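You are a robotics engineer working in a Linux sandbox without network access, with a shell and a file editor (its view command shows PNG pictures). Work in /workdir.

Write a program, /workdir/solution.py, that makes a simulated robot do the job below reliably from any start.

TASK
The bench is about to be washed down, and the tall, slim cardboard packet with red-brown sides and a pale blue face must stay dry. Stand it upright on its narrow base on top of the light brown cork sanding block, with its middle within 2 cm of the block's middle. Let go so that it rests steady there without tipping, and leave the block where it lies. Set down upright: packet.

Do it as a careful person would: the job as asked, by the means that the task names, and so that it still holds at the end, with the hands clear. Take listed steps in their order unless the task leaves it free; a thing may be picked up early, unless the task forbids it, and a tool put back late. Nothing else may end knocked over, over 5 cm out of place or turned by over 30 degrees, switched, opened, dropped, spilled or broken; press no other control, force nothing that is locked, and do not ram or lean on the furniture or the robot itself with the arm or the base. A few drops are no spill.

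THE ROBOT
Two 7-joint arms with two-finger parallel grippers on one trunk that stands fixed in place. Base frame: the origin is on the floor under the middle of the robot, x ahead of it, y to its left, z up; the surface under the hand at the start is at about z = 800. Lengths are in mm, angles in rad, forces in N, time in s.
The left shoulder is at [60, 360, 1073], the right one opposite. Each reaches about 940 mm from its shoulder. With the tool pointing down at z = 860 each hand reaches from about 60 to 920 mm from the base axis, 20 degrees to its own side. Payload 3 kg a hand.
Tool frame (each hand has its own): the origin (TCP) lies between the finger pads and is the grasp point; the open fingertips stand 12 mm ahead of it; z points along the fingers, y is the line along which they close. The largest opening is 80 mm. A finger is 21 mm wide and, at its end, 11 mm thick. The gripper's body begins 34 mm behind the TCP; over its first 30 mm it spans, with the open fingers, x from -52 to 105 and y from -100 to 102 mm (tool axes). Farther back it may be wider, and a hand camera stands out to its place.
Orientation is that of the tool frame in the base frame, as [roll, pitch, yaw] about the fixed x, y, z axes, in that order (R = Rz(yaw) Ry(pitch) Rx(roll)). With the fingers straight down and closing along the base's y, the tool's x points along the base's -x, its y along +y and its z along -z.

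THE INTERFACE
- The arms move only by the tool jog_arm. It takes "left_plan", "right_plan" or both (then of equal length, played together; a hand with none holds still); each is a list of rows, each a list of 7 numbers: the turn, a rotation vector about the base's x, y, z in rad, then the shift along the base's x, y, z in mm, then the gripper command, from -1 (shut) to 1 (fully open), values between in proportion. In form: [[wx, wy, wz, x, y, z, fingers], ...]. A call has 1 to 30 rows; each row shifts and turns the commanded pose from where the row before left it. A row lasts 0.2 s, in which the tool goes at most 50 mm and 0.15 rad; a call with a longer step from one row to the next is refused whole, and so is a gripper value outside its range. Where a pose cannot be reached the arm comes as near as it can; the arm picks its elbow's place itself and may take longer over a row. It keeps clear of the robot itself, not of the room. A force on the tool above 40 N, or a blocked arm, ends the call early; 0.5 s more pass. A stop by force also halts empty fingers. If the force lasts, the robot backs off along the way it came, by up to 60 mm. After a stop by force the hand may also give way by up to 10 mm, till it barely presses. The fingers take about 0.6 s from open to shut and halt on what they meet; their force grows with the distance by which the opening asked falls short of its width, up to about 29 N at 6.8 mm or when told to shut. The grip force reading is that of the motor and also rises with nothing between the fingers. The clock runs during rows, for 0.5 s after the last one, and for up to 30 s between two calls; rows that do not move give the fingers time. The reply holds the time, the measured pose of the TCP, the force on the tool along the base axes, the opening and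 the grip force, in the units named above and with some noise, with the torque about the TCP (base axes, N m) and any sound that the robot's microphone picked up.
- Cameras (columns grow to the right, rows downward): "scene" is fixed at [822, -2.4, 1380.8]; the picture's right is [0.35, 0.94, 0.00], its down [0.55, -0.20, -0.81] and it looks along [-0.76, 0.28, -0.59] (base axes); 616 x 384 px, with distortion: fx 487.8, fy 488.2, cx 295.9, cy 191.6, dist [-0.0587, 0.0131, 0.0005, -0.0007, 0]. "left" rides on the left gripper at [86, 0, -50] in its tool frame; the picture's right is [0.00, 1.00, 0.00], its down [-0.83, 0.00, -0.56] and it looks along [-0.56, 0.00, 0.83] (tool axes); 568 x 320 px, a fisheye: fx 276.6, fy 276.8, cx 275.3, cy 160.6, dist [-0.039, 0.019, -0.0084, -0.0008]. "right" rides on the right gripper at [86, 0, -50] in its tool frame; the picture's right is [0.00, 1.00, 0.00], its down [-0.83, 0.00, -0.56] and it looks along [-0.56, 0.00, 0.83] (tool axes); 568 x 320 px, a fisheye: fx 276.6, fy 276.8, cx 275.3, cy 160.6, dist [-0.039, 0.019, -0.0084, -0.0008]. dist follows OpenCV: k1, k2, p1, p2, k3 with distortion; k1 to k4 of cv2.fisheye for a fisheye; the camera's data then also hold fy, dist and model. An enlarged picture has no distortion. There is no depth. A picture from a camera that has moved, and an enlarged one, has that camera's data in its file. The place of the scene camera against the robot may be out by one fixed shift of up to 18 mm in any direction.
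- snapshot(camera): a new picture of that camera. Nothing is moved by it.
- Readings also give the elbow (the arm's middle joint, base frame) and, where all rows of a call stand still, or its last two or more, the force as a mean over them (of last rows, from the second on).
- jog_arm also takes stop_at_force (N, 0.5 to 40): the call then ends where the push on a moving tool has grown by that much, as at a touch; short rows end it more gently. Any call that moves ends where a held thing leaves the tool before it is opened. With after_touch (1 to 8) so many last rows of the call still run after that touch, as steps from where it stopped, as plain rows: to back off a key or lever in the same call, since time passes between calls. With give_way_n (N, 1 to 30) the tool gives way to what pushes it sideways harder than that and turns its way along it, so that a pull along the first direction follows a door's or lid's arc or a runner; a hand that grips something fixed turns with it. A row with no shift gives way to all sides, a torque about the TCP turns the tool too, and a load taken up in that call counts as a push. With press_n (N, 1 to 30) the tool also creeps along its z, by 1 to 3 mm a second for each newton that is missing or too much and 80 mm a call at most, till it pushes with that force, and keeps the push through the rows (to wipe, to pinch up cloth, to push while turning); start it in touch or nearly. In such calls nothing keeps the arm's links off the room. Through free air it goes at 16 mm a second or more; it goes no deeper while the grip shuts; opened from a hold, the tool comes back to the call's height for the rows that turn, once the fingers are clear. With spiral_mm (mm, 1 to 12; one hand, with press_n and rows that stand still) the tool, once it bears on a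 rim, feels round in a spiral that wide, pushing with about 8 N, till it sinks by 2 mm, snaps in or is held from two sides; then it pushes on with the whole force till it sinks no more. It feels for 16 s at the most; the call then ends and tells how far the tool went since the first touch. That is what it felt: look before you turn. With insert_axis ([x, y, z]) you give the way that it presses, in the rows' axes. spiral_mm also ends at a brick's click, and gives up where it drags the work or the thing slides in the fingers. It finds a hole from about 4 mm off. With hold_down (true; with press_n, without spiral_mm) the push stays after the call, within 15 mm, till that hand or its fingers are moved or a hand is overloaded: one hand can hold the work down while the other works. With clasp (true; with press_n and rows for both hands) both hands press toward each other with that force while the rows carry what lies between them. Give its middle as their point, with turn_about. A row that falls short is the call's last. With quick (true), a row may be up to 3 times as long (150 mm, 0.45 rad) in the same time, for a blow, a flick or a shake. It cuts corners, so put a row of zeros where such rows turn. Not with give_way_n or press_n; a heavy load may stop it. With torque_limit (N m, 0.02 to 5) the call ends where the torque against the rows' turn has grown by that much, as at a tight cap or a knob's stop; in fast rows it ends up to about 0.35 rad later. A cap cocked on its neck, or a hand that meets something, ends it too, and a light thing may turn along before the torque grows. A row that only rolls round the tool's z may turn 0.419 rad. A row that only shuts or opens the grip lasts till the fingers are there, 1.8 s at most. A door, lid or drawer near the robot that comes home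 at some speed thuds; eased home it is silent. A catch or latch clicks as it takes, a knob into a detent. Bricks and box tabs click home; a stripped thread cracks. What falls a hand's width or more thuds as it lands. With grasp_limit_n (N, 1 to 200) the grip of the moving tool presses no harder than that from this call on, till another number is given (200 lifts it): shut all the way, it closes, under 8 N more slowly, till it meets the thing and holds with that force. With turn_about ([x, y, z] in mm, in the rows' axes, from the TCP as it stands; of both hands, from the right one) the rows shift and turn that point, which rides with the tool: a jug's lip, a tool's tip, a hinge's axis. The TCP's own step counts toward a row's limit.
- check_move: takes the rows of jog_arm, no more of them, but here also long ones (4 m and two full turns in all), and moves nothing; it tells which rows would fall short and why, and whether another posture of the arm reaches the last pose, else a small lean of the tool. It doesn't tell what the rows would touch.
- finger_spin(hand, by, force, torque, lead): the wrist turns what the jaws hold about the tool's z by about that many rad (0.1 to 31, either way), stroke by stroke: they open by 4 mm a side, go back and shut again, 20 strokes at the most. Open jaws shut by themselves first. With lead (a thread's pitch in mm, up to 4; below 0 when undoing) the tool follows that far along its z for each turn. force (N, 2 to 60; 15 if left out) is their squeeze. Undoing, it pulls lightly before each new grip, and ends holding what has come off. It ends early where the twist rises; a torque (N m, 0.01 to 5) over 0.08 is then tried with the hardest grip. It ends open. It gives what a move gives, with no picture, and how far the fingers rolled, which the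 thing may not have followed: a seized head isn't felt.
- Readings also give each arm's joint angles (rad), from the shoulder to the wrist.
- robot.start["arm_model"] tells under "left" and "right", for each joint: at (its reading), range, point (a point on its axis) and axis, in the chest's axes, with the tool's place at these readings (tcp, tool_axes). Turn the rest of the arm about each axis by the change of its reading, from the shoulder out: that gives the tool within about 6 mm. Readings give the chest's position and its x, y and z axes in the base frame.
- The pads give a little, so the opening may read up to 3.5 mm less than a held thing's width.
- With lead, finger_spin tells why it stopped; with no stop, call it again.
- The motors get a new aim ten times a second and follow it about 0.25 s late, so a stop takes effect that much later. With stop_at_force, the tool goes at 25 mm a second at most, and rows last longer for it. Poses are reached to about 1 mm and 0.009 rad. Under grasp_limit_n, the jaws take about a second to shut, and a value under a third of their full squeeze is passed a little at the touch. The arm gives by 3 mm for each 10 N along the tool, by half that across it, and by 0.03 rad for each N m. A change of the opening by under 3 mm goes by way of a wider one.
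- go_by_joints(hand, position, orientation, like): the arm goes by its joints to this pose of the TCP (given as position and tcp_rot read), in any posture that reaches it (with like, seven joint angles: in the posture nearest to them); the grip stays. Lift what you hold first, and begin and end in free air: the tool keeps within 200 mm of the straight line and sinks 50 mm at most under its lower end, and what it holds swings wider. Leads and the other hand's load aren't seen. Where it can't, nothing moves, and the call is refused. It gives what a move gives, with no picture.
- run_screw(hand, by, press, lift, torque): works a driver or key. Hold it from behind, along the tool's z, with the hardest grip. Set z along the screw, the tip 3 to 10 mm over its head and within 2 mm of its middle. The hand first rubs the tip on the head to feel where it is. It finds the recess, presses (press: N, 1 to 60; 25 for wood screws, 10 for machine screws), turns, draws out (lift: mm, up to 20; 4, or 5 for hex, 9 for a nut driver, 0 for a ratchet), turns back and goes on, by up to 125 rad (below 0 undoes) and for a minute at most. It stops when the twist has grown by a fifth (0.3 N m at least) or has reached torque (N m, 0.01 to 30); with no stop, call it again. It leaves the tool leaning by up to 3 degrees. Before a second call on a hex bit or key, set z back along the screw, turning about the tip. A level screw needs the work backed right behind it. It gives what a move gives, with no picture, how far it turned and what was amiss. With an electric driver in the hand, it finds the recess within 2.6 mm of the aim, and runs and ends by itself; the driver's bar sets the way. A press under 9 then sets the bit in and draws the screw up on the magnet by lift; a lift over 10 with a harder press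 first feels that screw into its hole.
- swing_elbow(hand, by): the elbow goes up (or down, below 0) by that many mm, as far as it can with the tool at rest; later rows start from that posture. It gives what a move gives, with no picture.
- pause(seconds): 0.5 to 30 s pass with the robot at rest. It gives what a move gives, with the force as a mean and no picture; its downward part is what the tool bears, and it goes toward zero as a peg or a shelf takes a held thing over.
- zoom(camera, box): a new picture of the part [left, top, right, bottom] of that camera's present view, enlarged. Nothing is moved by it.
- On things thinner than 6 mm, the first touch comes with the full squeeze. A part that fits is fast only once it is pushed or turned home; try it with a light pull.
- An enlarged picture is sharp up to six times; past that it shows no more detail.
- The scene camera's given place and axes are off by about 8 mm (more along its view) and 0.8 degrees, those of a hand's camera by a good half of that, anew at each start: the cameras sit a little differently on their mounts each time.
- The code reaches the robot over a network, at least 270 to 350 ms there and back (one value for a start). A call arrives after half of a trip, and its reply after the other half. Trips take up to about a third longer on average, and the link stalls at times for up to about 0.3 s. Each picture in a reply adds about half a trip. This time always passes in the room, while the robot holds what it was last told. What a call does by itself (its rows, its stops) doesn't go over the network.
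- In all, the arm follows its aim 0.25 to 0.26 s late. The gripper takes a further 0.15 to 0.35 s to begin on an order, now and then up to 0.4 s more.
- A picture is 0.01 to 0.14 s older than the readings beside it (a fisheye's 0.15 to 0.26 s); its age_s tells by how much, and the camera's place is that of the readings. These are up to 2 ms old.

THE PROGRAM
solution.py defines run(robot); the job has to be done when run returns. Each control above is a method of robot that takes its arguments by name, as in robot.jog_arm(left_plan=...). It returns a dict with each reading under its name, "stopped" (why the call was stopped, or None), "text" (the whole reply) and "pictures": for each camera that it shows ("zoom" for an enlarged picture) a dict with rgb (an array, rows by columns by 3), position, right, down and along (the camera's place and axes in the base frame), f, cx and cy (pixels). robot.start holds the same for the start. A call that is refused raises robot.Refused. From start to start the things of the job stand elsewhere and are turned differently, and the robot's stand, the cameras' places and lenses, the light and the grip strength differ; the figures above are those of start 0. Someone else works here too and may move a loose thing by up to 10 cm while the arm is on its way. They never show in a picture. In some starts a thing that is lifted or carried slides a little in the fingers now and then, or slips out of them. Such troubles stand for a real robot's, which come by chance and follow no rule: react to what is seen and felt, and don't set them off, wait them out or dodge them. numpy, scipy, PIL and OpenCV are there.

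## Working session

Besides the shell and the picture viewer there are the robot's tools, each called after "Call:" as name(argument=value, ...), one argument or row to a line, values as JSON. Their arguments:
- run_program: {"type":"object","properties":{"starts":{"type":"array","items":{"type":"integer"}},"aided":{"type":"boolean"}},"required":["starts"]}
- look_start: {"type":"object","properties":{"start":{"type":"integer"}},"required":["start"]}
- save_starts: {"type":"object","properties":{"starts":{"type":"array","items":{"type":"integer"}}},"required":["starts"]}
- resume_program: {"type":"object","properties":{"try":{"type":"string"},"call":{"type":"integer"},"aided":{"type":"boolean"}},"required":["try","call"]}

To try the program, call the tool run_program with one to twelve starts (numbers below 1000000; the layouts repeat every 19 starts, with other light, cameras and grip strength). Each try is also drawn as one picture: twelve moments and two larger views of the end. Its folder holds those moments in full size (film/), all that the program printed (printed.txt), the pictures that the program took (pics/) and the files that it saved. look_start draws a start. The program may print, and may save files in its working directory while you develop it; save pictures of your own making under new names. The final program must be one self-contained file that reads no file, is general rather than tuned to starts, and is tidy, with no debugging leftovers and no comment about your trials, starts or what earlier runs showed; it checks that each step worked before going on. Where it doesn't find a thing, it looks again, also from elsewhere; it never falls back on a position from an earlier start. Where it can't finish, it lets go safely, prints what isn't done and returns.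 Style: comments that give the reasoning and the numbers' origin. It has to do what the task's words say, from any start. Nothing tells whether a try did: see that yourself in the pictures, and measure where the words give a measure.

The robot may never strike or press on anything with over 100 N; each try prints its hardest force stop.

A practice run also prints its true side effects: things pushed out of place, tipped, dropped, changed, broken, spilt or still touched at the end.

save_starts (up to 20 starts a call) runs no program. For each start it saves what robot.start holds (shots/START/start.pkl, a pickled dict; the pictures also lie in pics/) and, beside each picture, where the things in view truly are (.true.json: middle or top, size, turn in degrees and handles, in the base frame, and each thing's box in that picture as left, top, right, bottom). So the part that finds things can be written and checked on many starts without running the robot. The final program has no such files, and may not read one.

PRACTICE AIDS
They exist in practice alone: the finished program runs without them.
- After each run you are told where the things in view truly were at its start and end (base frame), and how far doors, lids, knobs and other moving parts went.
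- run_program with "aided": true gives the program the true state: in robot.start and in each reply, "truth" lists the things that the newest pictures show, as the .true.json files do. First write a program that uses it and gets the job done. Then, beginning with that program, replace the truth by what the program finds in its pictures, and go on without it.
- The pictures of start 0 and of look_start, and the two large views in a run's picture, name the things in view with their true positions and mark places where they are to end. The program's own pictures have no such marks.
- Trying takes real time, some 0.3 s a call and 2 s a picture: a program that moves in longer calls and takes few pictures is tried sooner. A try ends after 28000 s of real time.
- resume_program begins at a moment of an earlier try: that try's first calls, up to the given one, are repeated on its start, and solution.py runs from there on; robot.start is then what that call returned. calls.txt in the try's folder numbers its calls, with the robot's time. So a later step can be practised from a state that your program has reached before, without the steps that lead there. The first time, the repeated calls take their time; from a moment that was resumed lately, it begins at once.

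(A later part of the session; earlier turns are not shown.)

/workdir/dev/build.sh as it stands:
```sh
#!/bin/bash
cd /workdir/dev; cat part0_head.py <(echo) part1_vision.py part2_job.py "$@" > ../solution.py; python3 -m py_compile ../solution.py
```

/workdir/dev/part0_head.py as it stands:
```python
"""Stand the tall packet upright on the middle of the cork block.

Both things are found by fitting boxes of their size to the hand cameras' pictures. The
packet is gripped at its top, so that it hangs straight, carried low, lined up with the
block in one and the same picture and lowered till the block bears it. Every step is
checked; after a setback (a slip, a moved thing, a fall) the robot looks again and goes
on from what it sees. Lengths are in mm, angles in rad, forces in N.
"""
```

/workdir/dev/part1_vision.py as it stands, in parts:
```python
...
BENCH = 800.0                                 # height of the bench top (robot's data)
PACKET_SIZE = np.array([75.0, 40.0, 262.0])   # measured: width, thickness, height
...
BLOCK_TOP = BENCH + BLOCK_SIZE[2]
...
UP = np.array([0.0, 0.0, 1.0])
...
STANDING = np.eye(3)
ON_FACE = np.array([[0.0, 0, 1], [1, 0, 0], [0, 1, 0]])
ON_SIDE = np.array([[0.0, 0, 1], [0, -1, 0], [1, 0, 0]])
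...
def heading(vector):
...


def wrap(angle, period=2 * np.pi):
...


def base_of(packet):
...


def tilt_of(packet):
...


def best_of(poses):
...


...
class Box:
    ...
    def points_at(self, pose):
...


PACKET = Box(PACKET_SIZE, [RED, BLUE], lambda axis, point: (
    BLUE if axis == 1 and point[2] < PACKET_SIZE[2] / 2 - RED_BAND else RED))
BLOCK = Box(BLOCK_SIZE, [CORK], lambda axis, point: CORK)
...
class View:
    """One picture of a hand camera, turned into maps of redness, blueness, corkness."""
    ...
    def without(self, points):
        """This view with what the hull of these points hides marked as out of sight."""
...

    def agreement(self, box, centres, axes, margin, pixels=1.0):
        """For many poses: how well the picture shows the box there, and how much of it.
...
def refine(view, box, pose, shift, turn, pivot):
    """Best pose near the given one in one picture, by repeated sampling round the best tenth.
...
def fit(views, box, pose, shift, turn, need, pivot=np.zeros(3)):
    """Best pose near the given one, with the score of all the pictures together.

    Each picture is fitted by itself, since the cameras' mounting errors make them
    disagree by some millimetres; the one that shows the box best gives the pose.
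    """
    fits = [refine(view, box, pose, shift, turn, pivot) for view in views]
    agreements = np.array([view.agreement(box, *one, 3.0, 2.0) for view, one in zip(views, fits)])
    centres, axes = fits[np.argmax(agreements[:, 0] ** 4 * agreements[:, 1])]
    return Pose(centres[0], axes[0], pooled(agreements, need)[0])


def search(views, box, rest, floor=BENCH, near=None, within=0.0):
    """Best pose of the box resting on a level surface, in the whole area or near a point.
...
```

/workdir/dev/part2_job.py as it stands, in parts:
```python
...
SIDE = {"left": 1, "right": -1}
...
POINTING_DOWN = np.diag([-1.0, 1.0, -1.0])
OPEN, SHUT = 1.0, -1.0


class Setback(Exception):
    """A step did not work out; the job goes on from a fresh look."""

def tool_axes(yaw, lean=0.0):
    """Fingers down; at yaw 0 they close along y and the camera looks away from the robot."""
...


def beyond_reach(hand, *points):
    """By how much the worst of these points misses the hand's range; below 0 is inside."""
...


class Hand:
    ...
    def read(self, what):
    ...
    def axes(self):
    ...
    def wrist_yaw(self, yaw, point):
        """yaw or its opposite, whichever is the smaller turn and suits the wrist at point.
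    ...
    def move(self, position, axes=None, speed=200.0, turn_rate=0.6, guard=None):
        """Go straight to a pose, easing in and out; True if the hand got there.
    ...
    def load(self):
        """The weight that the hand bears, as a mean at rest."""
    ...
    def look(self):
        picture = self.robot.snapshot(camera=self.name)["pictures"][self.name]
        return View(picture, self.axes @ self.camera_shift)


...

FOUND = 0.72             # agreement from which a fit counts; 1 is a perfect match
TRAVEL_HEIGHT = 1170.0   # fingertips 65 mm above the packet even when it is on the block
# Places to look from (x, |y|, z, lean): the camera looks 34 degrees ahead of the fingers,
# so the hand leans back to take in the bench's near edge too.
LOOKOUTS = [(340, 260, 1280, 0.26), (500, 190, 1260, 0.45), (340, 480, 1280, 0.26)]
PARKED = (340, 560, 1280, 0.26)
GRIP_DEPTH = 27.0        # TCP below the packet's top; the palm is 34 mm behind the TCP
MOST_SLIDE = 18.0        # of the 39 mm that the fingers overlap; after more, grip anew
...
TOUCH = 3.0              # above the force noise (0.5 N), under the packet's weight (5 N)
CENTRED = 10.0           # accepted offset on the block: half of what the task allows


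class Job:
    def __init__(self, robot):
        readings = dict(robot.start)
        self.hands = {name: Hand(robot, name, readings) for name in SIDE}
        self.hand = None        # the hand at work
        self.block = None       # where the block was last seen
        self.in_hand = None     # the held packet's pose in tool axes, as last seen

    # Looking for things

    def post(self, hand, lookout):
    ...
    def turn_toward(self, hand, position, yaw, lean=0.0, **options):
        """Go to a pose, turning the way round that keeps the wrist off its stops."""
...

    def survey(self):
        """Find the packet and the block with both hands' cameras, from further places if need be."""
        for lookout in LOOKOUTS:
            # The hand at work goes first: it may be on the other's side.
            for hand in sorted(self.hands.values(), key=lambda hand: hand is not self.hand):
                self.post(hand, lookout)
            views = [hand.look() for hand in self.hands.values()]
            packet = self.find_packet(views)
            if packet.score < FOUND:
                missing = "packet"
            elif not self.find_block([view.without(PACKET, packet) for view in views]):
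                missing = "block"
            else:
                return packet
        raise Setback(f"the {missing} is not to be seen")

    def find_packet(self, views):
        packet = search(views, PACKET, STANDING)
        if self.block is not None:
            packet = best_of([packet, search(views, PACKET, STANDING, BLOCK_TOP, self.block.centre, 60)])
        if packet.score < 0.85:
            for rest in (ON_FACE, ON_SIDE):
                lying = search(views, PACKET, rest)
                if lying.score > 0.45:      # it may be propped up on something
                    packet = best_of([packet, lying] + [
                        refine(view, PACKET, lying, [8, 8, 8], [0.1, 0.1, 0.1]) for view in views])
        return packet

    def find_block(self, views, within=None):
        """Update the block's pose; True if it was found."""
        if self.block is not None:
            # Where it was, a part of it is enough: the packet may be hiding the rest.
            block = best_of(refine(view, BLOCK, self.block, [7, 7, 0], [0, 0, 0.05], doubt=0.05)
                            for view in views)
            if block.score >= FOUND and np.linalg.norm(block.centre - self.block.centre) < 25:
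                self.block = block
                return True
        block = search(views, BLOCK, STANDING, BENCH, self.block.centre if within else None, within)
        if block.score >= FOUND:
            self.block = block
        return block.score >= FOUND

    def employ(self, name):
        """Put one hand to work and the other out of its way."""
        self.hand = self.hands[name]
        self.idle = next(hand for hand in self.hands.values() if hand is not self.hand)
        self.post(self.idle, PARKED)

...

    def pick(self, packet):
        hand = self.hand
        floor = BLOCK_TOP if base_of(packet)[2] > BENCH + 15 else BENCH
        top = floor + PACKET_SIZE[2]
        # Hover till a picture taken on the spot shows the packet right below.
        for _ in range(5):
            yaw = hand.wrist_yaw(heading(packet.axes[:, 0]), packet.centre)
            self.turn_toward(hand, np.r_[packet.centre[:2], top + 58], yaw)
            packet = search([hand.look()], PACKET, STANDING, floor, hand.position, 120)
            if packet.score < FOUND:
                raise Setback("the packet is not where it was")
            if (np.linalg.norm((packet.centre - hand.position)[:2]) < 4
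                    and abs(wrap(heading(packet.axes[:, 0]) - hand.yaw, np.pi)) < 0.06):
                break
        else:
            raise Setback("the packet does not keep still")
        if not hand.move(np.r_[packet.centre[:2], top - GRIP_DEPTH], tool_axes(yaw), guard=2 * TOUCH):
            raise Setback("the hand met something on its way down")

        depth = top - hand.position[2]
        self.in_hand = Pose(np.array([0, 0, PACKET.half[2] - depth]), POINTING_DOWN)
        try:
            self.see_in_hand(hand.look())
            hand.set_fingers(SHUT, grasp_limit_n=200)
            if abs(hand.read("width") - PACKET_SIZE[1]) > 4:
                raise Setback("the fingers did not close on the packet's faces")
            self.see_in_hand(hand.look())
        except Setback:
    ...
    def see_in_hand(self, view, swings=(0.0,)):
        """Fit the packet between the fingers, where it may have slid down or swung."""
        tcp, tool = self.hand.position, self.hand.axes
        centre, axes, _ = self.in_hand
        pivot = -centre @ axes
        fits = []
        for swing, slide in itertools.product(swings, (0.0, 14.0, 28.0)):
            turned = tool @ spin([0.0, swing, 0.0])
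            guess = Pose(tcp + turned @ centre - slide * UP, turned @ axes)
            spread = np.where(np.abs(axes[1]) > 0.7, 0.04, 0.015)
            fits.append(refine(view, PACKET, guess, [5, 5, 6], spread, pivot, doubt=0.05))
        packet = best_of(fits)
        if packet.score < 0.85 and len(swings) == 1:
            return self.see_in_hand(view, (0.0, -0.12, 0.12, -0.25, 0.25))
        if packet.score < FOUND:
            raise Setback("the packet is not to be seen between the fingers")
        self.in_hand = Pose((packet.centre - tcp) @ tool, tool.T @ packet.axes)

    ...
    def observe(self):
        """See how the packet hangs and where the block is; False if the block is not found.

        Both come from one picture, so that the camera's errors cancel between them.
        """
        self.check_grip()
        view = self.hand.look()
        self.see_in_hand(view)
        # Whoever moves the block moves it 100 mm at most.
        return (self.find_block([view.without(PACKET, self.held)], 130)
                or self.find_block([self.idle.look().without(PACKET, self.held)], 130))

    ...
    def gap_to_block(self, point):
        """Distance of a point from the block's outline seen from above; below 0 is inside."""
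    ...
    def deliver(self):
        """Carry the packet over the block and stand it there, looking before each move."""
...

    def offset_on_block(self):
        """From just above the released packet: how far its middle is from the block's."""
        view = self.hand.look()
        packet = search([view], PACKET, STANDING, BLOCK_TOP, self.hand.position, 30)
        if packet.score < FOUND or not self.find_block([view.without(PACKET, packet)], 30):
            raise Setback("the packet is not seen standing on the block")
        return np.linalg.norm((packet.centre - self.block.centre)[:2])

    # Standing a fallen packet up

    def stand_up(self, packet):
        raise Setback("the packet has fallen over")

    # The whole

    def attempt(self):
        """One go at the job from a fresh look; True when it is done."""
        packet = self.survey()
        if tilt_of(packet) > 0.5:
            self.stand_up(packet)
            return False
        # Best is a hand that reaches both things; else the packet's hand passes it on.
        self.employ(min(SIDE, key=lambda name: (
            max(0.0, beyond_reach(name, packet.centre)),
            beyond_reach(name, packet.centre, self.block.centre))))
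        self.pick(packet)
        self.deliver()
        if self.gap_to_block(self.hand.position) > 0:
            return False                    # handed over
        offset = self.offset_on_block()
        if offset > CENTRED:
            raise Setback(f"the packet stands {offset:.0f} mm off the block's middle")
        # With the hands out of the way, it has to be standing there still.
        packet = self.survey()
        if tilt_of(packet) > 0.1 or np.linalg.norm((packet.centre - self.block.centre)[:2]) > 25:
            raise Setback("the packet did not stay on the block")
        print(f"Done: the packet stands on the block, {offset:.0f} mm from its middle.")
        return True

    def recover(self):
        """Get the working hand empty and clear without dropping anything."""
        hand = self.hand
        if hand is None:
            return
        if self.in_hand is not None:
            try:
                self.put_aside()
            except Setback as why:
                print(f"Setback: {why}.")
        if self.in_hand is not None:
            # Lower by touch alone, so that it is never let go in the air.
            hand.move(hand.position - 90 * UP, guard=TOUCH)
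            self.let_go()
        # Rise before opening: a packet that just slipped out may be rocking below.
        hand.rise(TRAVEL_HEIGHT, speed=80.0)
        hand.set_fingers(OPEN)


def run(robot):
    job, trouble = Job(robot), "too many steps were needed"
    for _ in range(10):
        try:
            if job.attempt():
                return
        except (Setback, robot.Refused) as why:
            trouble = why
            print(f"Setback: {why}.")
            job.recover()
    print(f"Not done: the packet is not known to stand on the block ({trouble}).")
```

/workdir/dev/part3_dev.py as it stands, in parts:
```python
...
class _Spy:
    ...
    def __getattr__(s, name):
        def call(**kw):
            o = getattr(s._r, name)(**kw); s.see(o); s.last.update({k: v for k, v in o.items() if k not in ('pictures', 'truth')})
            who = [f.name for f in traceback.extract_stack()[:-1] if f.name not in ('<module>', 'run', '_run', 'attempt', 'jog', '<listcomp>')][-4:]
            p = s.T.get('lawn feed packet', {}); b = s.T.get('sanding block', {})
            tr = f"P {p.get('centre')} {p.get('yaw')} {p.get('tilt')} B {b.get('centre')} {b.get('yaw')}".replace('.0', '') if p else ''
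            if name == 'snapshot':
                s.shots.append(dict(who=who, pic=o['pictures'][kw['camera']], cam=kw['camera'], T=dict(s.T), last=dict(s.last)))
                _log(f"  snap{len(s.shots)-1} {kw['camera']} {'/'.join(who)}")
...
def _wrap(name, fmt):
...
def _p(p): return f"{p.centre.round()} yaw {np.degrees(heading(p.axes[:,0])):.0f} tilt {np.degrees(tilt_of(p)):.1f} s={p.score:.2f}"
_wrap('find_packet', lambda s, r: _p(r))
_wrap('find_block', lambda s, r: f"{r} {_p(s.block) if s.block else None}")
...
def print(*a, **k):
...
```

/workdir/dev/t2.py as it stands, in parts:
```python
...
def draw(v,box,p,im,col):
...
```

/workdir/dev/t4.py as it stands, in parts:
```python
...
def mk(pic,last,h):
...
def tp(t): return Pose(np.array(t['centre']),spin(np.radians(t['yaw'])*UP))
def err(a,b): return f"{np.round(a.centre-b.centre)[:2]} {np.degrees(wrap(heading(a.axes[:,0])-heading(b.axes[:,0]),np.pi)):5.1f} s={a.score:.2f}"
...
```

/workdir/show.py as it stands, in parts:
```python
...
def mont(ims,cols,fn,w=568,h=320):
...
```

```bash
cd /workdir/dev; python3 - <<'EOF'
s=open('part2_job.py').read()
def rep(a,b,n=1):
    global s
    assert s.count(a)==n,(a,s.count(a)); s=s.replace(a,b)
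def between(a,b,new):
    global s
    i=s.index(a); j=s.index(b,i); s=s[:i]+new+s[j:]
rep('''OPEN, SHUT = 1.0, -1.0
''','''OPEN, SHUT = 1.0, -1.0
# Hull of an open finger with its link, in tool axes (from the gripper's data).
FINGER = np.array([(x, y, z) for x in (-12, 12)
                   for y, z in ((37, 12), (37, -14), (58, 12), (50, -40), (90, -34))])
''')
rep('''        return View(picture, self.axes @ self.camera_shift)
''','''        view = View(picture, self.axes @ self.camera_shift)
        if self.read("width") > 70:
            for side in (-1, 1):
                view = view.without(FINGER * [1, side, 1] @ self.axes.T + self.position)
        return view
''')
rep('''FOUND = 0.72             # agreement from which a fit counts; 1 is a perfect match
''','''FOUND = 0.72             # agreement from which a fit counts; 1 is a perfect match
SURE = 0.8               # agreement from which no second opinion is sought
''')
rep('''LOOKOUTS = [(340, 260, 1280, 0.26), (500, 190, 1260, 0.45), (340, 480, 1280, 0.26)]
PARKED = (340, 560, 1280, 0.26)''','''LOOKOUTS = [(340, 260, 1370, 0.2), (520, 220, 1350, 0.2), (400, 480, 1370, 0.2)]
PARKED = (340, 560, 1300, 0.26)''')
rep("CENTRED = 10.0           # accepted offset on the block: half of what the task allows",
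    "CENTRED = 12.0           # accepted offset on the block: the task's 20 less the cameras' error")
rep('''        self.hand = None        # the hand at work
''','''        self.hand, self.idle = self.hands.values()      # the hand at work and the other
''')
between('    def survey(self):','    def employ(','''    def survey(self):
        """Find the packet and the block with both hands' cameras, from more places if need be."""
        views = []
        for lookout in LOOKOUTS:
            # The hand at work goes first: it may be on the other's side.
            for hand in (self.hand, self.idle):
                self.post(hand, lookout)
            views += [hand.look() for hand in self.hands.values()]
            packet = self.find_packet(views)
            if packet.score < (FOUND if lookout is LOOKOUTS[-1] else SURE):
                missing = "packet"
            elif not self.find_block(views, packet):
                missing = "block"
            else:
                return packet, views
        raise Setback(f"the {missing} is not to be seen")

    def find_standing(self, views, near=None, within=0.0):
        """The upright packet, on the bench or on the block."""
        low = search(views, PACKET, STANDING, BENCH, near, within)
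        if self.block is None:
            return low
        high = search(views, PACKET, STANDING, BLOCK_TOP, self.block.centre, 70)
        # From above the two look much alike, so it counts too which is possible there.
        return low if (low.score - 0.1 * (self.gap_to_block(low.centre) < 12)
                       > high.score - 0.1 * (self.gap_to_block(high.centre) > 3)) else high

    def find_packet(self, views):
        packet = self.find_standing(views)
        if packet.score < SURE:
            packet = best_of([packet, self.find_lying(views)])
        return packet

    def find_lying(self, views):
        lying = best_of(search(views, PACKET, rest) for rest in (ON_FACE, ON_SIDE))
        return lying

    def find_block(self, views, packet, within=None):
        """Update the block's pose from pictures that may also show the packet; True if found."""
        views = [view.without(PACKET.points_at(packet)) for view in views]
        if self.block is not None:
            # Where it was, a part of it is enough: the packet may be hiding the rest.
            block = fit(views, BLOCK, self.block, [7, 7, 0], [0, 0, 0.05], need=0.15)
            if block.score >= FOUND and np.linalg.norm(block.centre - self.block.centre) < 25:
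                self.block = block
                return True
        block = search(views, BLOCK, STANDING, BENCH, self.block.centre if within else None, within)
        if block.score >= FOUND:
            self.block = block
        return block.score >= FOUND

    def offset_on_block(self, packet, views):
        """The packet's distance from the block's middle, in the picture that best shows both."""
        measures = []
        for view in views:
            upper = fit([view], PACKET, packet, [7, 7, 0], [0, 0, 0.1], need=0.7)
            lower = fit([view.without(PACKET.points_at(upper))], BLOCK, self.block,
                        [7, 7, 0], [0, 0, 0.05], need=0.6)
            measures.append((min(upper.score, lower.score),
                             np.linalg.norm((upper.centre - lower.centre)[:2])))
        return max(measures)[1]

''')
between('    def pick(self, packet):','        depth = top -','''    def pick(self, packet):
        hand = self.hand
        # Hover till a picture taken on the spot shows the packet right below.
        for _ in range(6):
            yaw = hand.wrist_yaw(heading(packet.axes[:, 0]), packet.centre)
            self.turn_toward(hand, packet.centre + HOVER, yaw)
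            packet = self.find_standing([hand.look()], hand.position, 120)
            if packet.score < FOUND:
                raise Setback("the packet is not where it was")
            if (np.linalg.norm(packet.centre + HOVER - hand.position) < 5
                    and abs(wrap(heading(packet.axes[:, 0]) - hand.yaw, np.pi)) < 0.06):
                break
        else:
            raise Setback("the packet does not keep still")
        floor = base_of(packet)[2]
        top = floor + PACKET_SIZE[2]
        if not hand.move(np.r_[packet.centre[:2], top - GRIP_DEPTH], tool_axes(yaw), guard=2 * TOUCH):
            raise Setback("the hand met something on its way down")

''')
rep('''GRIP_DEPTH = 27.0 ''','''HOVER = (PACKET.half[2] + 58) * UP   # clears the packet's top even if it is on the block
GRIP_DEPTH = 27.0 ''')
rep("fits.append(refine(view, PACKET, guess, [5, 5, 6], spread, pivot, doubt=0.05))","fits.append(fit([view], PACKET, guess, [5, 5, 6], spread, 0.3, pivot))")
rep('''        return (self.find_block([view.without(PACKET, self.held)], 130)
                or self.find_block([self.idle.look().without(PACKET, self.held)], 130))''',
'''        return (self.find_block([view], self.held, 130)
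                or self.find_block([self.idle.look()], self.held, 130))''')
between('    def offset_on_block(self):','    # Standing a fallen','')
between('    def attempt(self):','    def recover(','''    def attempt(self):
        """The next step of the job, from a fresh look; True when nothing is left to do."""
        packet, views = self.survey()
        if tilt_of(packet) > 0.5:
            self.stand_up(packet)
            return False
        if base_of(packet)[2] > BLOCK_TOP - 1:
            offset = self.offset_on_block(packet, views)
            if offset < CENTRED:
                print(f"Done: the packet stands on the block, {offset:.0f} mm from its middle.")
                return True
        # Best is a hand that reaches both things; else the packet's hand passes it on.
        self.employ(min(SIDE, key=lambda name: (
            max(0.0, beyond_reach(name, packet.centre)),
            beyond_reach(name, packet.centre, self.block.centre))))
        self.pick(packet)
        self.deliver()
        return False

''')
rep('''        if hand is None:
            return
''','')
s=s[:s.index('def run(robot):')]+'''def run(robot):
    job, trouble = Job(robot), "too many steps were needed"
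    for _ in range(MOST_ATTEMPTS):
        try:
            if job.attempt():
                return
        except (Setback, robot.Refused) as why:
            trouble = why
            print(f"Setback: {why}.")
            job.recover()
    print(f"Not done: the packet is not known to stand on the block ({trouble}).")
'''
rep('''

class Job:''','''MOST_ATTEMPTS = 25       # each slip, hand-over or fall takes one


class Job:''')
open('part2_job.py','w').write(s)
d=open('part3_dev.py').read()
d=d.replace("_wrap('find_packet', lambda s, r: _p(r))","_wrap('find_standing', lambda s, r: _p(r))\n_wrap('find_lying', lambda s, r: _p(r))\n_wrap('offset_on_block', lambda s, r: round(r,1))")
d=d.replace("('<module>', 'run', '_run', 'attempt', 'jog', '<listcomp>')","('<module>', 'run', '_run', 'attempt', 'jog', '<listcomp>', '_run_module_as_main', '_run_code', 'move', 'go', 'look')").replace("[-4:]","[-3:]")
open('part3_dev.py','w').write(d)
EOF
sed -n '/^# ----.* the job/,/^class Job/p' part2_job.py; ./build.sh part3_dev.py
```

```text
# ------------------------------------------------------------------- the job

FOUND = 0.72             # agreement from which a fit counts; 1 is a perfect match
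SURE = 0.8               # agreement from which no second opinion is sought
TRAVEL_HEIGHT = 1170.0   # fingertips 65 mm above the packet even when it is on the block
# Places to look from (x, |y|, z, lean): the camera looks 34 degrees ahead of the fingers,
# so the hand leans back to take in the bench's near edge too.
LOOKOUTS = [(340, 260, 1370, 0.2), (520, 220, 1350, 0.2), (400, 480, 1370, 0.2)]
PARKED = (340, 560, 1300, 0.26)
HOVER = (PACKET.half[2] + 58) * UP   # clears the packet's top even if it is on the block
GRIP_DEPTH = 27.0        # TCP below the packet's top; the palm is 34 mm behind the TCP
MOST_SLIDE = 18.0        # of the 39 mm that the fingers overlap; after more, grip anew
CLEARANCE = 16.0         # carried base over the block's top: room for a few small slides
CARRY_HEIGHT = BLOCK_TOP + CLEARANCE
# Landing at 200 mm/s would tip a 40 x 262 mm box, so it is carried at well under half that.
CARRY_SPEED = 80.0
TOUCH = 3.0              # above the force noise (0.5 N), under the packet's weight (5 N)
CENTRED = 12.0           # accepted offset on the block: the task's 20 less the cameras' error
MOST_ATTEMPTS = 25       # each slip, hand-over or fall takes one


class Job:
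```

Call:
run_program(
  starts=[16,4,35],
  aided=true,
)

```text
start 16: the program ran to its end; ended at 767 s after 296 calls; force stops 0; side effects: none; picture: runs/006_start16/film.png
truly, at the start (base frame, mm): lawn feed packet middle [542.0, 221.0, 931.0], turned -130.0 degrees; sanding block middle [693.0, -290.0, 815.0], turned -98.0 degrees
truly, at the end (base frame, mm): lawn feed packet middle [690.0, -293.0, 961.0], turned 82.0 degrees; sanding block middle [691.0, -290.0, 815.0], turned -98.0 degrees
truly, parts that move: measuring tape hook slides from 0 (shut) to 50 (open) mm: 50 at the start, 50 to 50 on the way, 50 at the end; measuring tape slides from 0 (shut) to 50 (open) mm: 50 at the start, 44 to 50 on the way, 50 at the end; spray bottle trigger turns from 0 (shut) to 20 (open) degrees: -0 at the start, -0 to -0 on the way, -0 at the end
Setback: the packet slipped out of the fingers.
Setback: the packet slipped out of the fingers.
Done: the packet stands on the block, 3 mm from its middle.

start 4: the program ran to its end; ended at 77 s after 34 calls; force stops 0; side effects: none; picture: runs/006_start4/film.png
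truly, at the start (base frame, mm): lawn feed packet middle [517.0, 143.0, 931.0], turned 71.0 degrees; sanding block middle [396.0, -67.0, 815.0], turned 156.0 degrees; eraser middle [623.0, 425.0, 806.0], turned -155.0 degrees; pencil middle [698.0, 475.0, 804.0], turned 172.0 degrees; sponge middle [503.0, 540.0, 816.0]; paint brush middle [673.0, 540.0, 808.0], turned 4.0 degrees; measuring tape middle [799.0, 189.0, 817.0], slid to 44.0 (shut 0.0, open 50.0); tape measure middle [842.0, 226.0, 817.0], turned -111.0 degrees; measuring tape middle [781.0, 142.0, 817.0], slid to 50.0 (shut 0.0, open 50.0); measuring tape hook middle [720.0, -9.0, 817.0], slid to 50.0 (shut 0.0, open 50.0); beeswax block middle [613.0, 625.0, 811.0], turned -168.0 degrees; measuring tape middle [763.0, 96.0, 817.0], slid to 50.0 (shut 0.0, open 50.0)
truly, at the end (base frame, mm): lawn feed packet middle [394.0, -68.0, 961.0], turned -24.0 degrees; sanding block middle [396.0, -67.0, 815.0], turned 156.0 degrees
truly, parts that move: measuring tape slides from 0 (shut) to 50 (open) mm: 44 at the start, 44 to 50 on the way, 50 at the end; measuring tape hook slides from 0 (shut) to 50 (open) mm: 50 at the start, 50 to 50 on the way, 50 at the end; tape release button slides from 0 (shut) to 3 (open) mm: -0 at the start, -0 to -0 on the way, -0 at the end
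Done: the packet stands on the block, 6 mm from its middle.

start 35: the program ran to its end; ended at 987 s after 419 calls; force stops 0; side effects: none; picture: runs/006_start35/film.png
truly, at the start (base frame, mm): lawn feed packet middle [542.0, 221.0, 931.0], turned -130.0 degrees; sanding block middle [693.0, -290.0, 815.0], turned -98.0 degrees; sponge middle [690.0, 440.0, 816.0]; eraser middle [810.0, 325.0, 806.0], turned -155.0 degrees; spray bottle trigger middle [673.0, 651.0, 1025.0], turned to -0.0 degrees (shut 0.0, open 20.0); spray bottle middle [680.0, 615.0, 935.0], turned -80.0 degrees
truly, at the end (base frame, mm): lawn feed packet middle [693.0, -291.0, 961.0], turned -94.0 degrees; sanding block middle [690.0, -290.0, 815.0], turned -98.0 degrees
truly, parts that move: spray bottle trigger turns from 0 (shut) to 20 (open) degrees: -0 at the start, -0 to -0 on the way, -0 at the end; measuring tape hook slides from 0 (shut) to 50 (open) mm: 50 at the start, 50 to 50 on the way, 50 at the end; measuring tape slides from 0 (shut) to 50 (open) mm: 50 at the start, 50 to 50 on the way, 50 at the end
Done: the packet stands on the block, 3 mm from its middle.
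```

```bash
cd /workdir; grep -E "find_standing|find_lying|offset_on|>>>|let_go/set|pick/set" runs/006_start16/log.txt | cut -c1-150 | head -50; echo; grep -E "find_|offset_on|>>>|let_go/set|pick/set" runs/006_start4/log.txt | cut -c1-150
```

```text
    find_standing: [540. 217. 931.] yaw 47 tilt 0.0 s=0.89 (0.7s)
    find_standing: [539. 219. 931.] yaw 49 tilt 0.0 s=0.93 (0.5s)
28.1 pick/set_fingers l [539.7, 219.7, 1034.8] F[-0.3, 0.7, 0.3] w40.4   P [541, 221, 931] -131 0 B [693, -290, 815] -98
60.3 put_aside/let_go/set_fingers l [600.8, 12.6, 1034.9] F[-0.4, 0.1, -0.1] w79.7   P [602, 14, 931] -133 0 B [693, -290, 815] -98
    find_standing: [599.  17. 931.] yaw 48 tilt 0.0 s=0.79 (1.6s)
    find_lying: [119. 120. 820.] yaw -43 tilt 90.0 s=0.58 (9.0s)
    find_standing: [597.  14. 931.] yaw 45 tilt 0.0 s=0.90 (1.7s)
    find_standing: [604.  10. 931.] yaw 47 tilt 0.0 s=0.92 (0.5s)
    find_standing: [604.  11. 931.] yaw 47 tilt 0.0 s=0.92 (0.5s)
112.6 pick/set_fingers r [604.3, 11.3, 1034.9] F[-1.6, -0.5, 0.0] w39.9   P [604, 13, 931] -133 1 B [693, -290, 815] -98
>>> Setback: the packet slipped out of the fingers.
    find_standing: [681. 463. 931.] yaw 95 tilt 0.0 s=0.34 (1.3s)
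    find_lying: [723. -26. 838.] yaw 0 tilt 90.0 s=0.60 (10.7s)
    find_standing: [637. -67. 931.] yaw 25 tilt 0.0 s=0.87 (1.3s)
    find_standing: [641. -64. 931.] yaw 26 tilt 0.0 s=0.95 (0.4s)
    find_standing: [641. -65. 931.] yaw 26 tilt 0.0 s=0.95 (0.4s)
174.4 pick/set_fingers r [641.4, -64.9, 1036.0] F[-0.7, 0.9, -0.1] w40.1   P [643, -64, 931] -153 0 B [693, -290, 815] -98
>>> Setback: the packet slipped out of the fingers.
    find_standing: [ 672. -137.  931.] yaw 14 tilt 0.0 s=0.85 (0.9s)
    find_standing: [ 677. -135.  931.] yaw 8 tilt 0.0 s=0.94 (0.4s)
    find_standing: [ 677. -134.  931.] yaw 8 tilt 0.0 s=0.95 (0.4s)
217.0 pick/set_fingers r [676.6, -134.2, 1034.4] F[-0.4, -0.6, -0.1] w40.0   P [679, -134, 931] -172 0 B [693, -290, 815] -98
257.2 deliver/let_go/set_fingers r [693.7, -287.3, 1068.1] F[0.4, 0.8, 0.6] w80.0   P [693, -289, 961] 83 0 B [693, -290, 815] -98
    find_standing: [ 720. -295.  931.] yaw 83 tilt 0.0 s=0.82 (2.1s)
    find_standing: [ 680. -292.  961.] yaw 68 tilt 0.0 s=0.82 (2.3s)
    find_standing: [ 692. -291.  961.] yaw 83 tilt 0.0 s=0.87 (1.6s)
    find_standing: [ 691. -292.  961.] yaw 83 tilt 0.0 s=0.98 (1.2s)
308.0 pick/set_fingers r [690.2, -291.4, 1065.4] F[0.7, -0.2, -0.3] w40.1   P [691, -289, 961] 83 0 B [693, -290, 815] -98
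325.2 deliver/let_go/set_fingers r [692.4, -293.5, 1065.6] F[-0.3, -0.7, -0.6] w80.0   P [692, -291, 961] 83 0 B [693, -290, 815] -98
    find_standing: [ 719. -298.  931.] yaw 83 tilt 0.0 s=0.81 (2.5s)
    find_standing: [ 690. -291.  961.] yaw 85 tilt 0.0 s=0.89 (1.9s)
    find_standing: [ 690. -291.  961.] yaw 82 tilt 0.0 s=0.99 (1.0s)
364.3 pick/set_fingers r [689.7, -290.5, 1064.8] F[-0.3, -0.5, 0.4] w40.0   P [690, -290, 961] 84 0 B [692, -290, 815] -98
381.2 deliver/let_go/set_fingers r [691.8, -289.7, 1065.0] F[-0.2, -0.3, -0.4] w79.9   P [692, -290, 961] 84 0 B [692, -290, 815] -98
    find_standing: [ 718. -296.  931.] yaw 83 tilt 0.0 s=0.81 (2.6s)
    find_standing: [ 677. -293.  961.] yaw 68 tilt 0.0 s=0.80 (1.2s)
    find_standing: [ 691. -292.  961.] yaw 83 tilt 0.0 s=0.87 (1.1s)
    find_standing: [ 691. -293.  961.] yaw 85 tilt 0.0 s=0.98 (1.7s)
429.9 pick/set_fingers r [690.8, -293.0, 1065.5] F[0.2, -0.4, -0.1] w40.1   P [691, -289, 961] 84 0 B [692, -290, 815] -98
447.6 deliver/let_go/set_fingers r [691.3, -295.3, 1065.6] F[0.6, -0.1, 0.8] w80.0   P [692, -292, 961] 84 0 B [692, -290, 815] -98
    find_standing: [ 719. -300.  931.] yaw 85 tilt 0.0 s=0.83 (2.1s)
    find_standing: [ 689. -291.  961.] yaw 86 tilt 0.0 s=0.88 (1.7s)
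    find_standing: [ 690. -292.  961.] yaw 84 tilt 0.0 s=0.99 (1.2s)
486.0 pick/set_fingers r [689.5, -292.4, 1064.8] F[0.6, 0.1, 0.3] w40.1   P [690, -292, 961] 85 0 B [692, -290, 815] -98
503.3 deliver/let_go/set_fingers r [692.6, -291.5, 1064.8] F[-0.8, -0.5, -0.8] w80.1   P [693, -291, 961] 86 0 B [692, -290, 815] -98
    find_standing: [ 718. -298.  931.] yaw 86 tilt 0.0 s=0.83 (1.9s)
    find_standing: [ 681. -294.  961.] yaw 72 tilt 0.0 s=0.83 (1.6s)
    find_standing: [ 692. -294.  961.] yaw 84 tilt 0.0 s=0.86 (1.2s)
    find_standing: [ 691. -295.  961.] yaw 86 tilt 0.0 s=0.97 (1.3s)
551.5 pick/set_fingers r [691.7, -294.5, 1065.9] F[0.3, 0.1, -0.5] w40.0   P [692, -291, 961] 85 0 B [692, -290, 815] -98

    find_standing: [520. 147. 931.] yaw 73 tilt 0.0 s=0.87 (0.7s)
    find_block: True [405. -68. 815.] yaw 156 tilt 0.0 s=0.92 (0.8s)
    find_standing: [515. 149. 931.] yaw 71 tilt 0.0 s=0.96 (0.7s)
    find_standing: [515. 151. 931.] yaw 71 tilt 0.0 s=0.96 (0.6s)
31.5 pick/set_fingers l [515.2, 148.8, 1034.7] F[0.7, -1.5, 0.3] w40.0   P [515, 144, 931] 71 1 B [396, -67, 815] 156
    find_block: False [405. -68. 815.] yaw 156 tilt 0.0 s=0.92 (0.3s)
    find_block: True [396. -59. 815.] yaw 156 tilt 0.0 s=0.86 (0.2s)
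    find_block: True [403. -75. 815.] yaw 156 tilt 0.0 s=0.96 (0.3s)
    find_block: True [403. -73. 815.] yaw 156 tilt 0.0 s=0.97 (0.2s)
64.6 deliver/let_go/set_fingers l [399.0, -69.8, 1064.6] F[-0.2, -0.7, -0.3] w79.9   P [394, -68, 961] -24 0 B [396, -67, 815] 156
    find_standing: [394. -67. 961.] yaw 155 tilt 0.0 s=0.89 (2.0s)
    find_block: True [399. -70. 815.] yaw 156 tilt 0.0 s=0.95 (0.3s)
    offset_on_block: 6.3 (0.8s)
>>> Done: the packet stands on the block, 6 mm from its middle.
```

```bash
cd /workdir; grep -n -E "snap.*survey|find_standing|find_block" runs/006_start16/log.txt | sed -n 38,50p | cut -c1-120; cat > dev/t6.py <<'EOF'
from t4 import *
from t2 import draw
sys.path.insert(0,'..'); from show import mont
S=pickle.load(open('../runs/006_start16/shots.pkl','rb'))
idx=[i for i,e in enumerate(S) if 'survey' in e['who'] and e['T']['lawn feed packet']['centre'][2]>950][:2]
ims=[]
for i in idx:
    e=S[i]; v=mk(e['pic'],e['last'],e['cam']); P=tp(e['T']['lawn feed packet']); im=cv2.resize(e['pic']['rgb'],None,fx=1,fy=1)
    a=fit([v],PACKET,P,[7,7,0],[0,0,.15],.7); b=search([v],PACKET,STANDING,BENCH,P.centre,100); c=search([v],PACKET,STANDING,BLOCK_TOP,P.centre,70)
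    print(i,err(a,P),v.agreement(PACKET,a.centre[None],a.axes[None],3,2),err(b,P),err(c,P))
    draw(v,PACKET,a,im,(0,255,0)); draw(v,PACKET,b,im,(255,255,0)); ims+= [im,(v.kind*255*v.usable[...,None]).astype(np.uint8)]
mont(ims,2,'../pics/show.png',852,480)
EOF
cd dev; python3 t6.py
```

```text
140:    find_block: True [ 693. -288.  815.] yaw 83 tilt 0.0 s=0.89 (0.2s)
144:    find_block: True [ 693. -288.  815.] yaw 82 tilt 0.0 s=0.88 (0.3s)
156:  snap39 left survey
157:  snap40 right survey
158:    find_standing: [ 720. -295.  931.] yaw 83 tilt 0.0 s=0.82 (2.1s)
159:    find_block: True [ 693. -297.  815.] yaw 83 tilt 0.0 s=0.93 (0.5s)
163:    find_standing: [ 680. -292.  961.] yaw 68 tilt 0.0 s=0.82 (2.3s)
167:    find_standing: [ 692. -291.  961.] yaw 83 tilt 0.0 s=0.87 (1.6s)
170:    find_standing: [ 691. -292.  961.] yaw 83 tilt 0.0 s=0.98 (1.2s)
180:    find_block: True [ 693. -296.  815.] yaw 80 tilt 0.0 s=0.96 (0.2s)
192:  snap48 left survey
193:  snap49 right survey
194:    find_standing: [ 719. -298.  931.] yaw 83 tilt 0.0 s=0.81 (2.5s)
39 [  4. -10.]   9.2 s=0.67 (array([0.66530415]), array([0.84210526])) [ 30. -40.]  10.3 s=0.76 [  4. -10.]   9.4 s=0.67
40 [-2. -6.]  -0.1 s=0.80 (array([0.79621765]), array([1.])) [ 29. -11.]  -0.3 s=0.88 [-2. -6.]  -1.4 s=0.81
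```

View /workdir/pics/show.png

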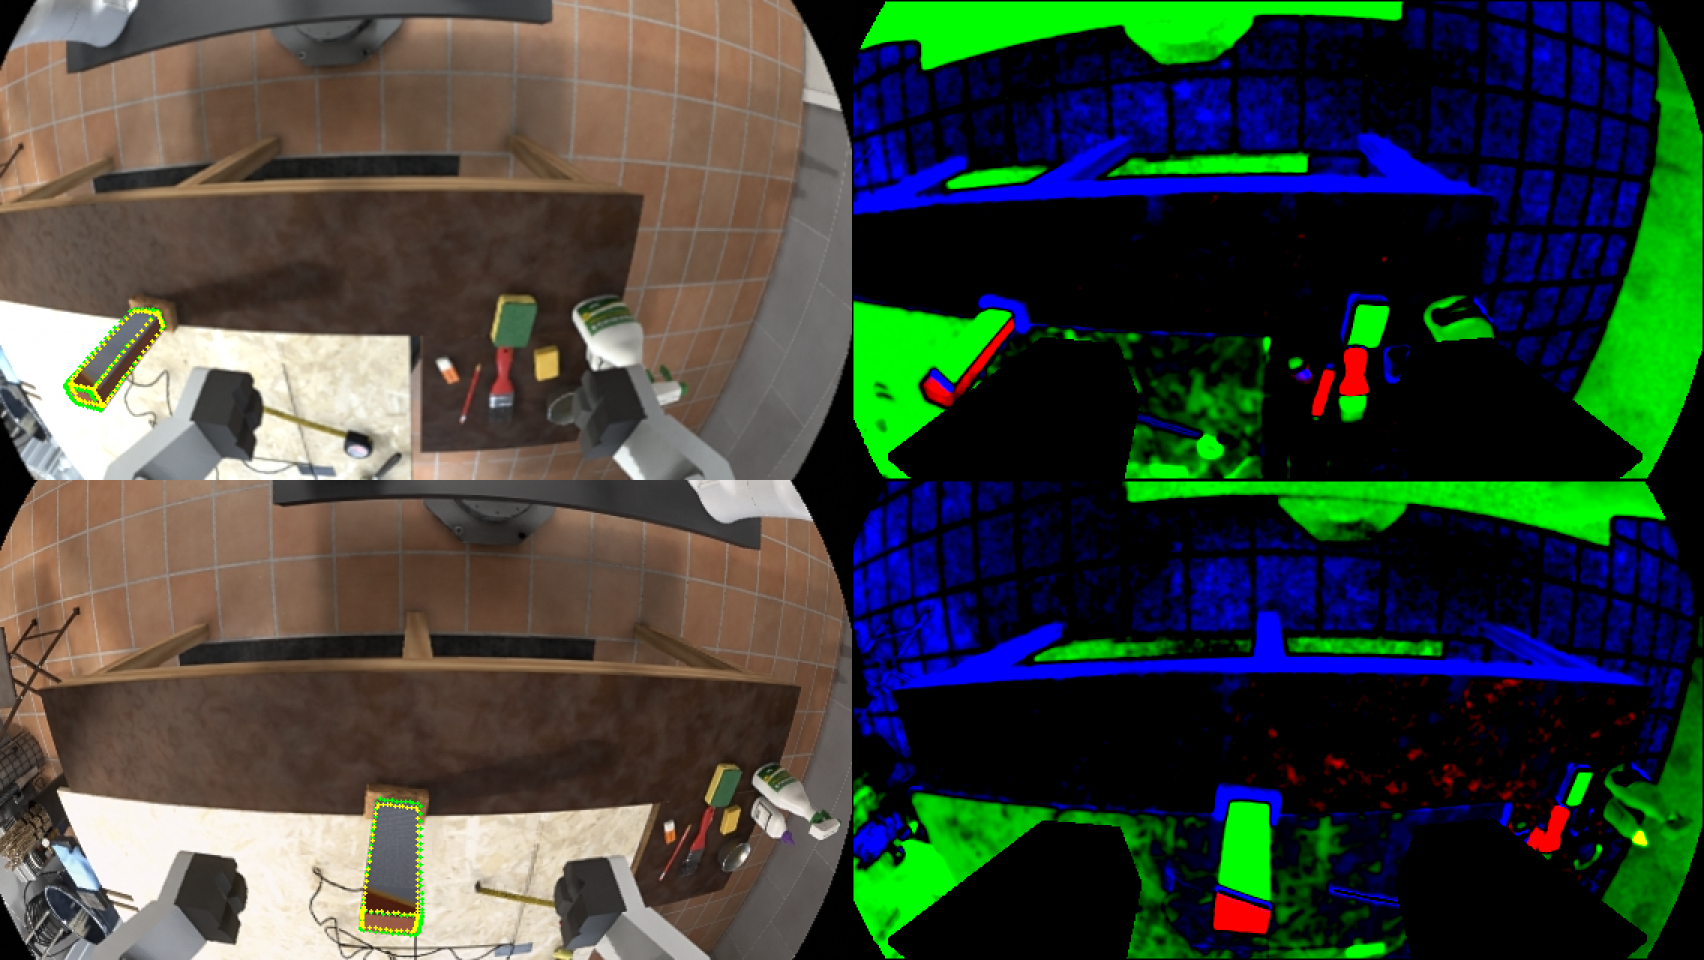

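```bash
cd /workdir/dev; cat > t7.py <<'EOF'
from t4 import *
import part1_vision as V1
def items():
    for f in sorted(glob.glob('../runs/00[56]*/shots.pkl')):
        S=pickle.load(open(f,'rb')); seen={}
        for i,e in enumerate(S[:-1]):
            P=tp(e['T']['lawn feed packet']); K=tp(e['T']['sanding block'])
            if np.linalg.norm((P.centre-K.centre)[:2])>150: continue
            if 'survey' in e['who'] and e['cam']=='left' and 'survey' in S[i+1]['who']: kind='far'; ps=S[i:i+2]
            elif e['who'][-2:]==['pick','look'] or e['who']==['pick']:
                if e['last'][e['cam']+'_position'][2]<P.centre[2]+150: continue
                kind='near'; ps=[e]
            else: continue
            key=(kind,P.centre[2]>950); seen[key]=seen.get(key,0)+1
            if seen[key]<=2: yield f.split('/')[2]+f':{i} {kind}',[(e['pic'],e['last'],e['cam']) for e in ps],P,K
def gap(p,K): return np.max(np.abs((p.centre-K.centre)@K.axes)[:2]-BLOCK.half[:2])
def one(a):
    n,ps,P,K=a; V=[mk(*p) for p in ps]; out=f'{n} z{P.centre[2]:.0f}'
    lo=search(V,PACKET,STANDING,BENCH,P.centre,100); hi=search(V,PACKET,STANDING,BLOCK_TOP,P.centre,70)
    return out+f' low {lo.score:.2f} gap {gap(lo,K):.0f}  high {hi.score:.2f} gap {gap(hi,K):.0f}  err {err(hi if P.centre[2]>950 else lo,P)}'
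if __name__=='__main__':
    from multiprocessing import Pool
    with Pool() as p:
        for r in p.imap(one,items()): print(r)
EOF
sed -i 's/view.agreement(box, \*one, 3.0, 2.0)/view.agreement(box, *one, 3.0, 3.0)/' part1_vision.py; OMP_NUM_THREADS=1 python3 t7.py
```

```text
005_start13:0 far z931 low 0.92 gap 65  high 0.79 gap 46  err [-0. -3.]  -2.1 s=0.92
005_start13:2 near z931 low 0.95 gap 62  high 0.69 gap 56  err [-1. -0.]  -0.8 s=0.95
005_start13:3 near z931 low 0.95 gap 62  high 0.67 gap 58  err [-1. -0.]  -0.7 s=0.95
005_start13:11 far z961 low 0.84 gap -22  high 0.90 gap -26  err [-1. -4.]   0.2 s=0.90
005_start16:34 far z961 low 0.72 gap -3  high 0.71 gap -26  err [ 4. -6.]  -2.9 s=0.71
005_start16:36 near z961 low 0.62 gap -1  high 0.78 gap -25  err [-6.  3.]   3.3 s=0.78
005_start16:37 far z961 low 0.72 gap -4  high 0.71 gap -25  err [ 6. -6.]  -3.2 s=0.71
005_start16:39 near z961 low 0.65 gap -16  high 0.79 gap -25  err [-6.  4.]   2.9 s=0.79
005_start18:12 far z961 low 0.89 gap -18  high 0.90 gap -28  err [-3. -8.]  -4.2 s=0.90
005_start4:24 far z931 low 0.92 gap 111  high 0.78 gap 121  err [1. 1.]   0.8 s=0.92
005_start4:26 near z931 low 0.93 gap 116  high 0.67 gap 115  err [7. 4.]  -1.2 s=0.93
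005_start4:27 near z931 low 0.96 gap 114  high 0.67 gap 116  err [6. 2.]  -1.6 s=0.96
005_start4:30 far z931 low 0.92 gap 108  high 0.73 gap 119  err [2. 1.]  -1.0 s=0.92
005_start4:48 far z961 low 0.86 gap -14  high 0.91 gap -31  err [0. 1.]  -0.9 s=0.91
006_start16:39 far z961 low 0.84 gap -1  high 0.81 gap -30  err [-2. -6.]  -1.4 s=0.81
006_start16:41 near z961 low 0.79 gap -6  high 0.82 gap -14  err [-18.  -3.] -15.1 s=0.82
006_start16:42 near z961 low 0.75 gap -7  high 0.88 gap -26  err [ 4. -2.]   1.1 s=0.88
006_start16:48 far z961 low 0.83 gap -2  high 0.78 gap -29  err [-1. -5.]  -1.6 s=0.78
006_start35:24 far z961 low 0.89 gap -8  high 0.73 gap -20  err [-12.   1.]   2.6 s=0.73
006_start35:26 near z961 low 0.83 gap -27  high 0.84 gap -26  err [ 3. -3.]  -4.6 s=0.84
006_start35:27 near z961 low 0.85 gap -27  high 0.88 gap -28  err [ 1. -4.]  -3.8 s=0.88
006_start35:32 far z961 low 0.88 gap -7  high 0.75 gap -25  err [-8. -0.]  -1.5 s=0.75
006_start4:11 far z961 low 0.91 gap -18  high 0.91 gap -30  err [-0.  1.]  -1.0 s=0.91
```

```bash
cd /workdir/dev; cat > t8.py <<'EOF'
from t7 import *
def one(a):
    n,ps,P,K=a
    if P.centre[2]<950 or 'far' not in n: return None
    V=[mk(*p) for p in ps]; out=n
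    hi=search(V,PACKET,STANDING,BLOCK_TOP,P.centre,70)
    for turn in([0,0,.1],[.03,.03,.1]):
        out+=' |'
        for v in V:
            u=fit([v],PACKET,hi,[7,7,0],turn,.7,np.array([0,0,-131.])); l=fit([v.without(PACKET.points_at(u))],BLOCK,K,[7,7,0],[0,0,.05],.6)
            out+=f' {((base_of(u)-l.centre)-(P.centre-K.centre))[:2].round()} {u.score:.2f} {l.score:.2f};'
    return out
if __name__=='__main__':
    from multiprocessing import Pool
    with Pool() as p:
        for r in p.imap(one,items()):
            if r: print(r)
EOF
OMP_NUM_THREADS=1 python3 t8.py
```

```text
005_start13:11 far | [2. 3.] 0.89 0.84; [-1. -2.] 0.92 0.97; | [2. 2.] 0.89 0.84; [ 0. -0.] 0.92 0.97;
005_start16:34 far | [3. 4.] 0.68 0.78; [2. 6.] 0.73 0.97; | [ 0. -2.] 0.65 0.74; [0. 7.] 0.76 0.97;
005_start16:37 far | [ 3. -1.] 0.67 0.79; [2. 6.] 0.75 0.96; | [ 0. -6.] 0.66 0.74; [-2.  7.] 0.77 0.96;
005_start18:12 far | [1. 2.] 0.90 0.95; [-3.  7.] 0.91 0.72; | [ 1. -1.] 0.91 0.95; [6. 4.] 0.93 0.94;
005_start4:48 far | [-1.  3.] 0.91 0.95; [-4.  2.] 0.92 0.91; | [ 1. -0.] 0.92 0.95; [-2.  3.] 0.92 0.96;
006_start16:39 far | [ 0. -1.] 0.72 0.89; [-3.  6.] 0.88 0.90; | [ 2. -7.] 0.79 0.95; [0. 1.] 0.89 0.95;
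006_start16:48 far | [-1.  1.] 0.71 0.77; [-4.  8.] 0.85 0.75; | [-1. -4.] 0.78 0.80; [-1.  9.] 0.85 0.90;
006_start35:24 far | [-5.  4.] 0.72 0.70; [-19.   1.] 0.74 0.51; | [-4. -0.] 0.86 0.70; [-6.  1.] 0.76 0.71;
006_start35:32 far | [-4.  4.] 0.75 0.68; [-16.   1.] 0.78 0.58; | [-2. -1.] 0.86 0.76; [-6.  1.] 0.77 0.74;
006_start4:11 far | [0. 3.] 0.91 0.94; [-4.  4.] 0.91 0.77; | [ 3. -1.] 0.92 0.94; [0. 5.] 0.92 0.96;
```

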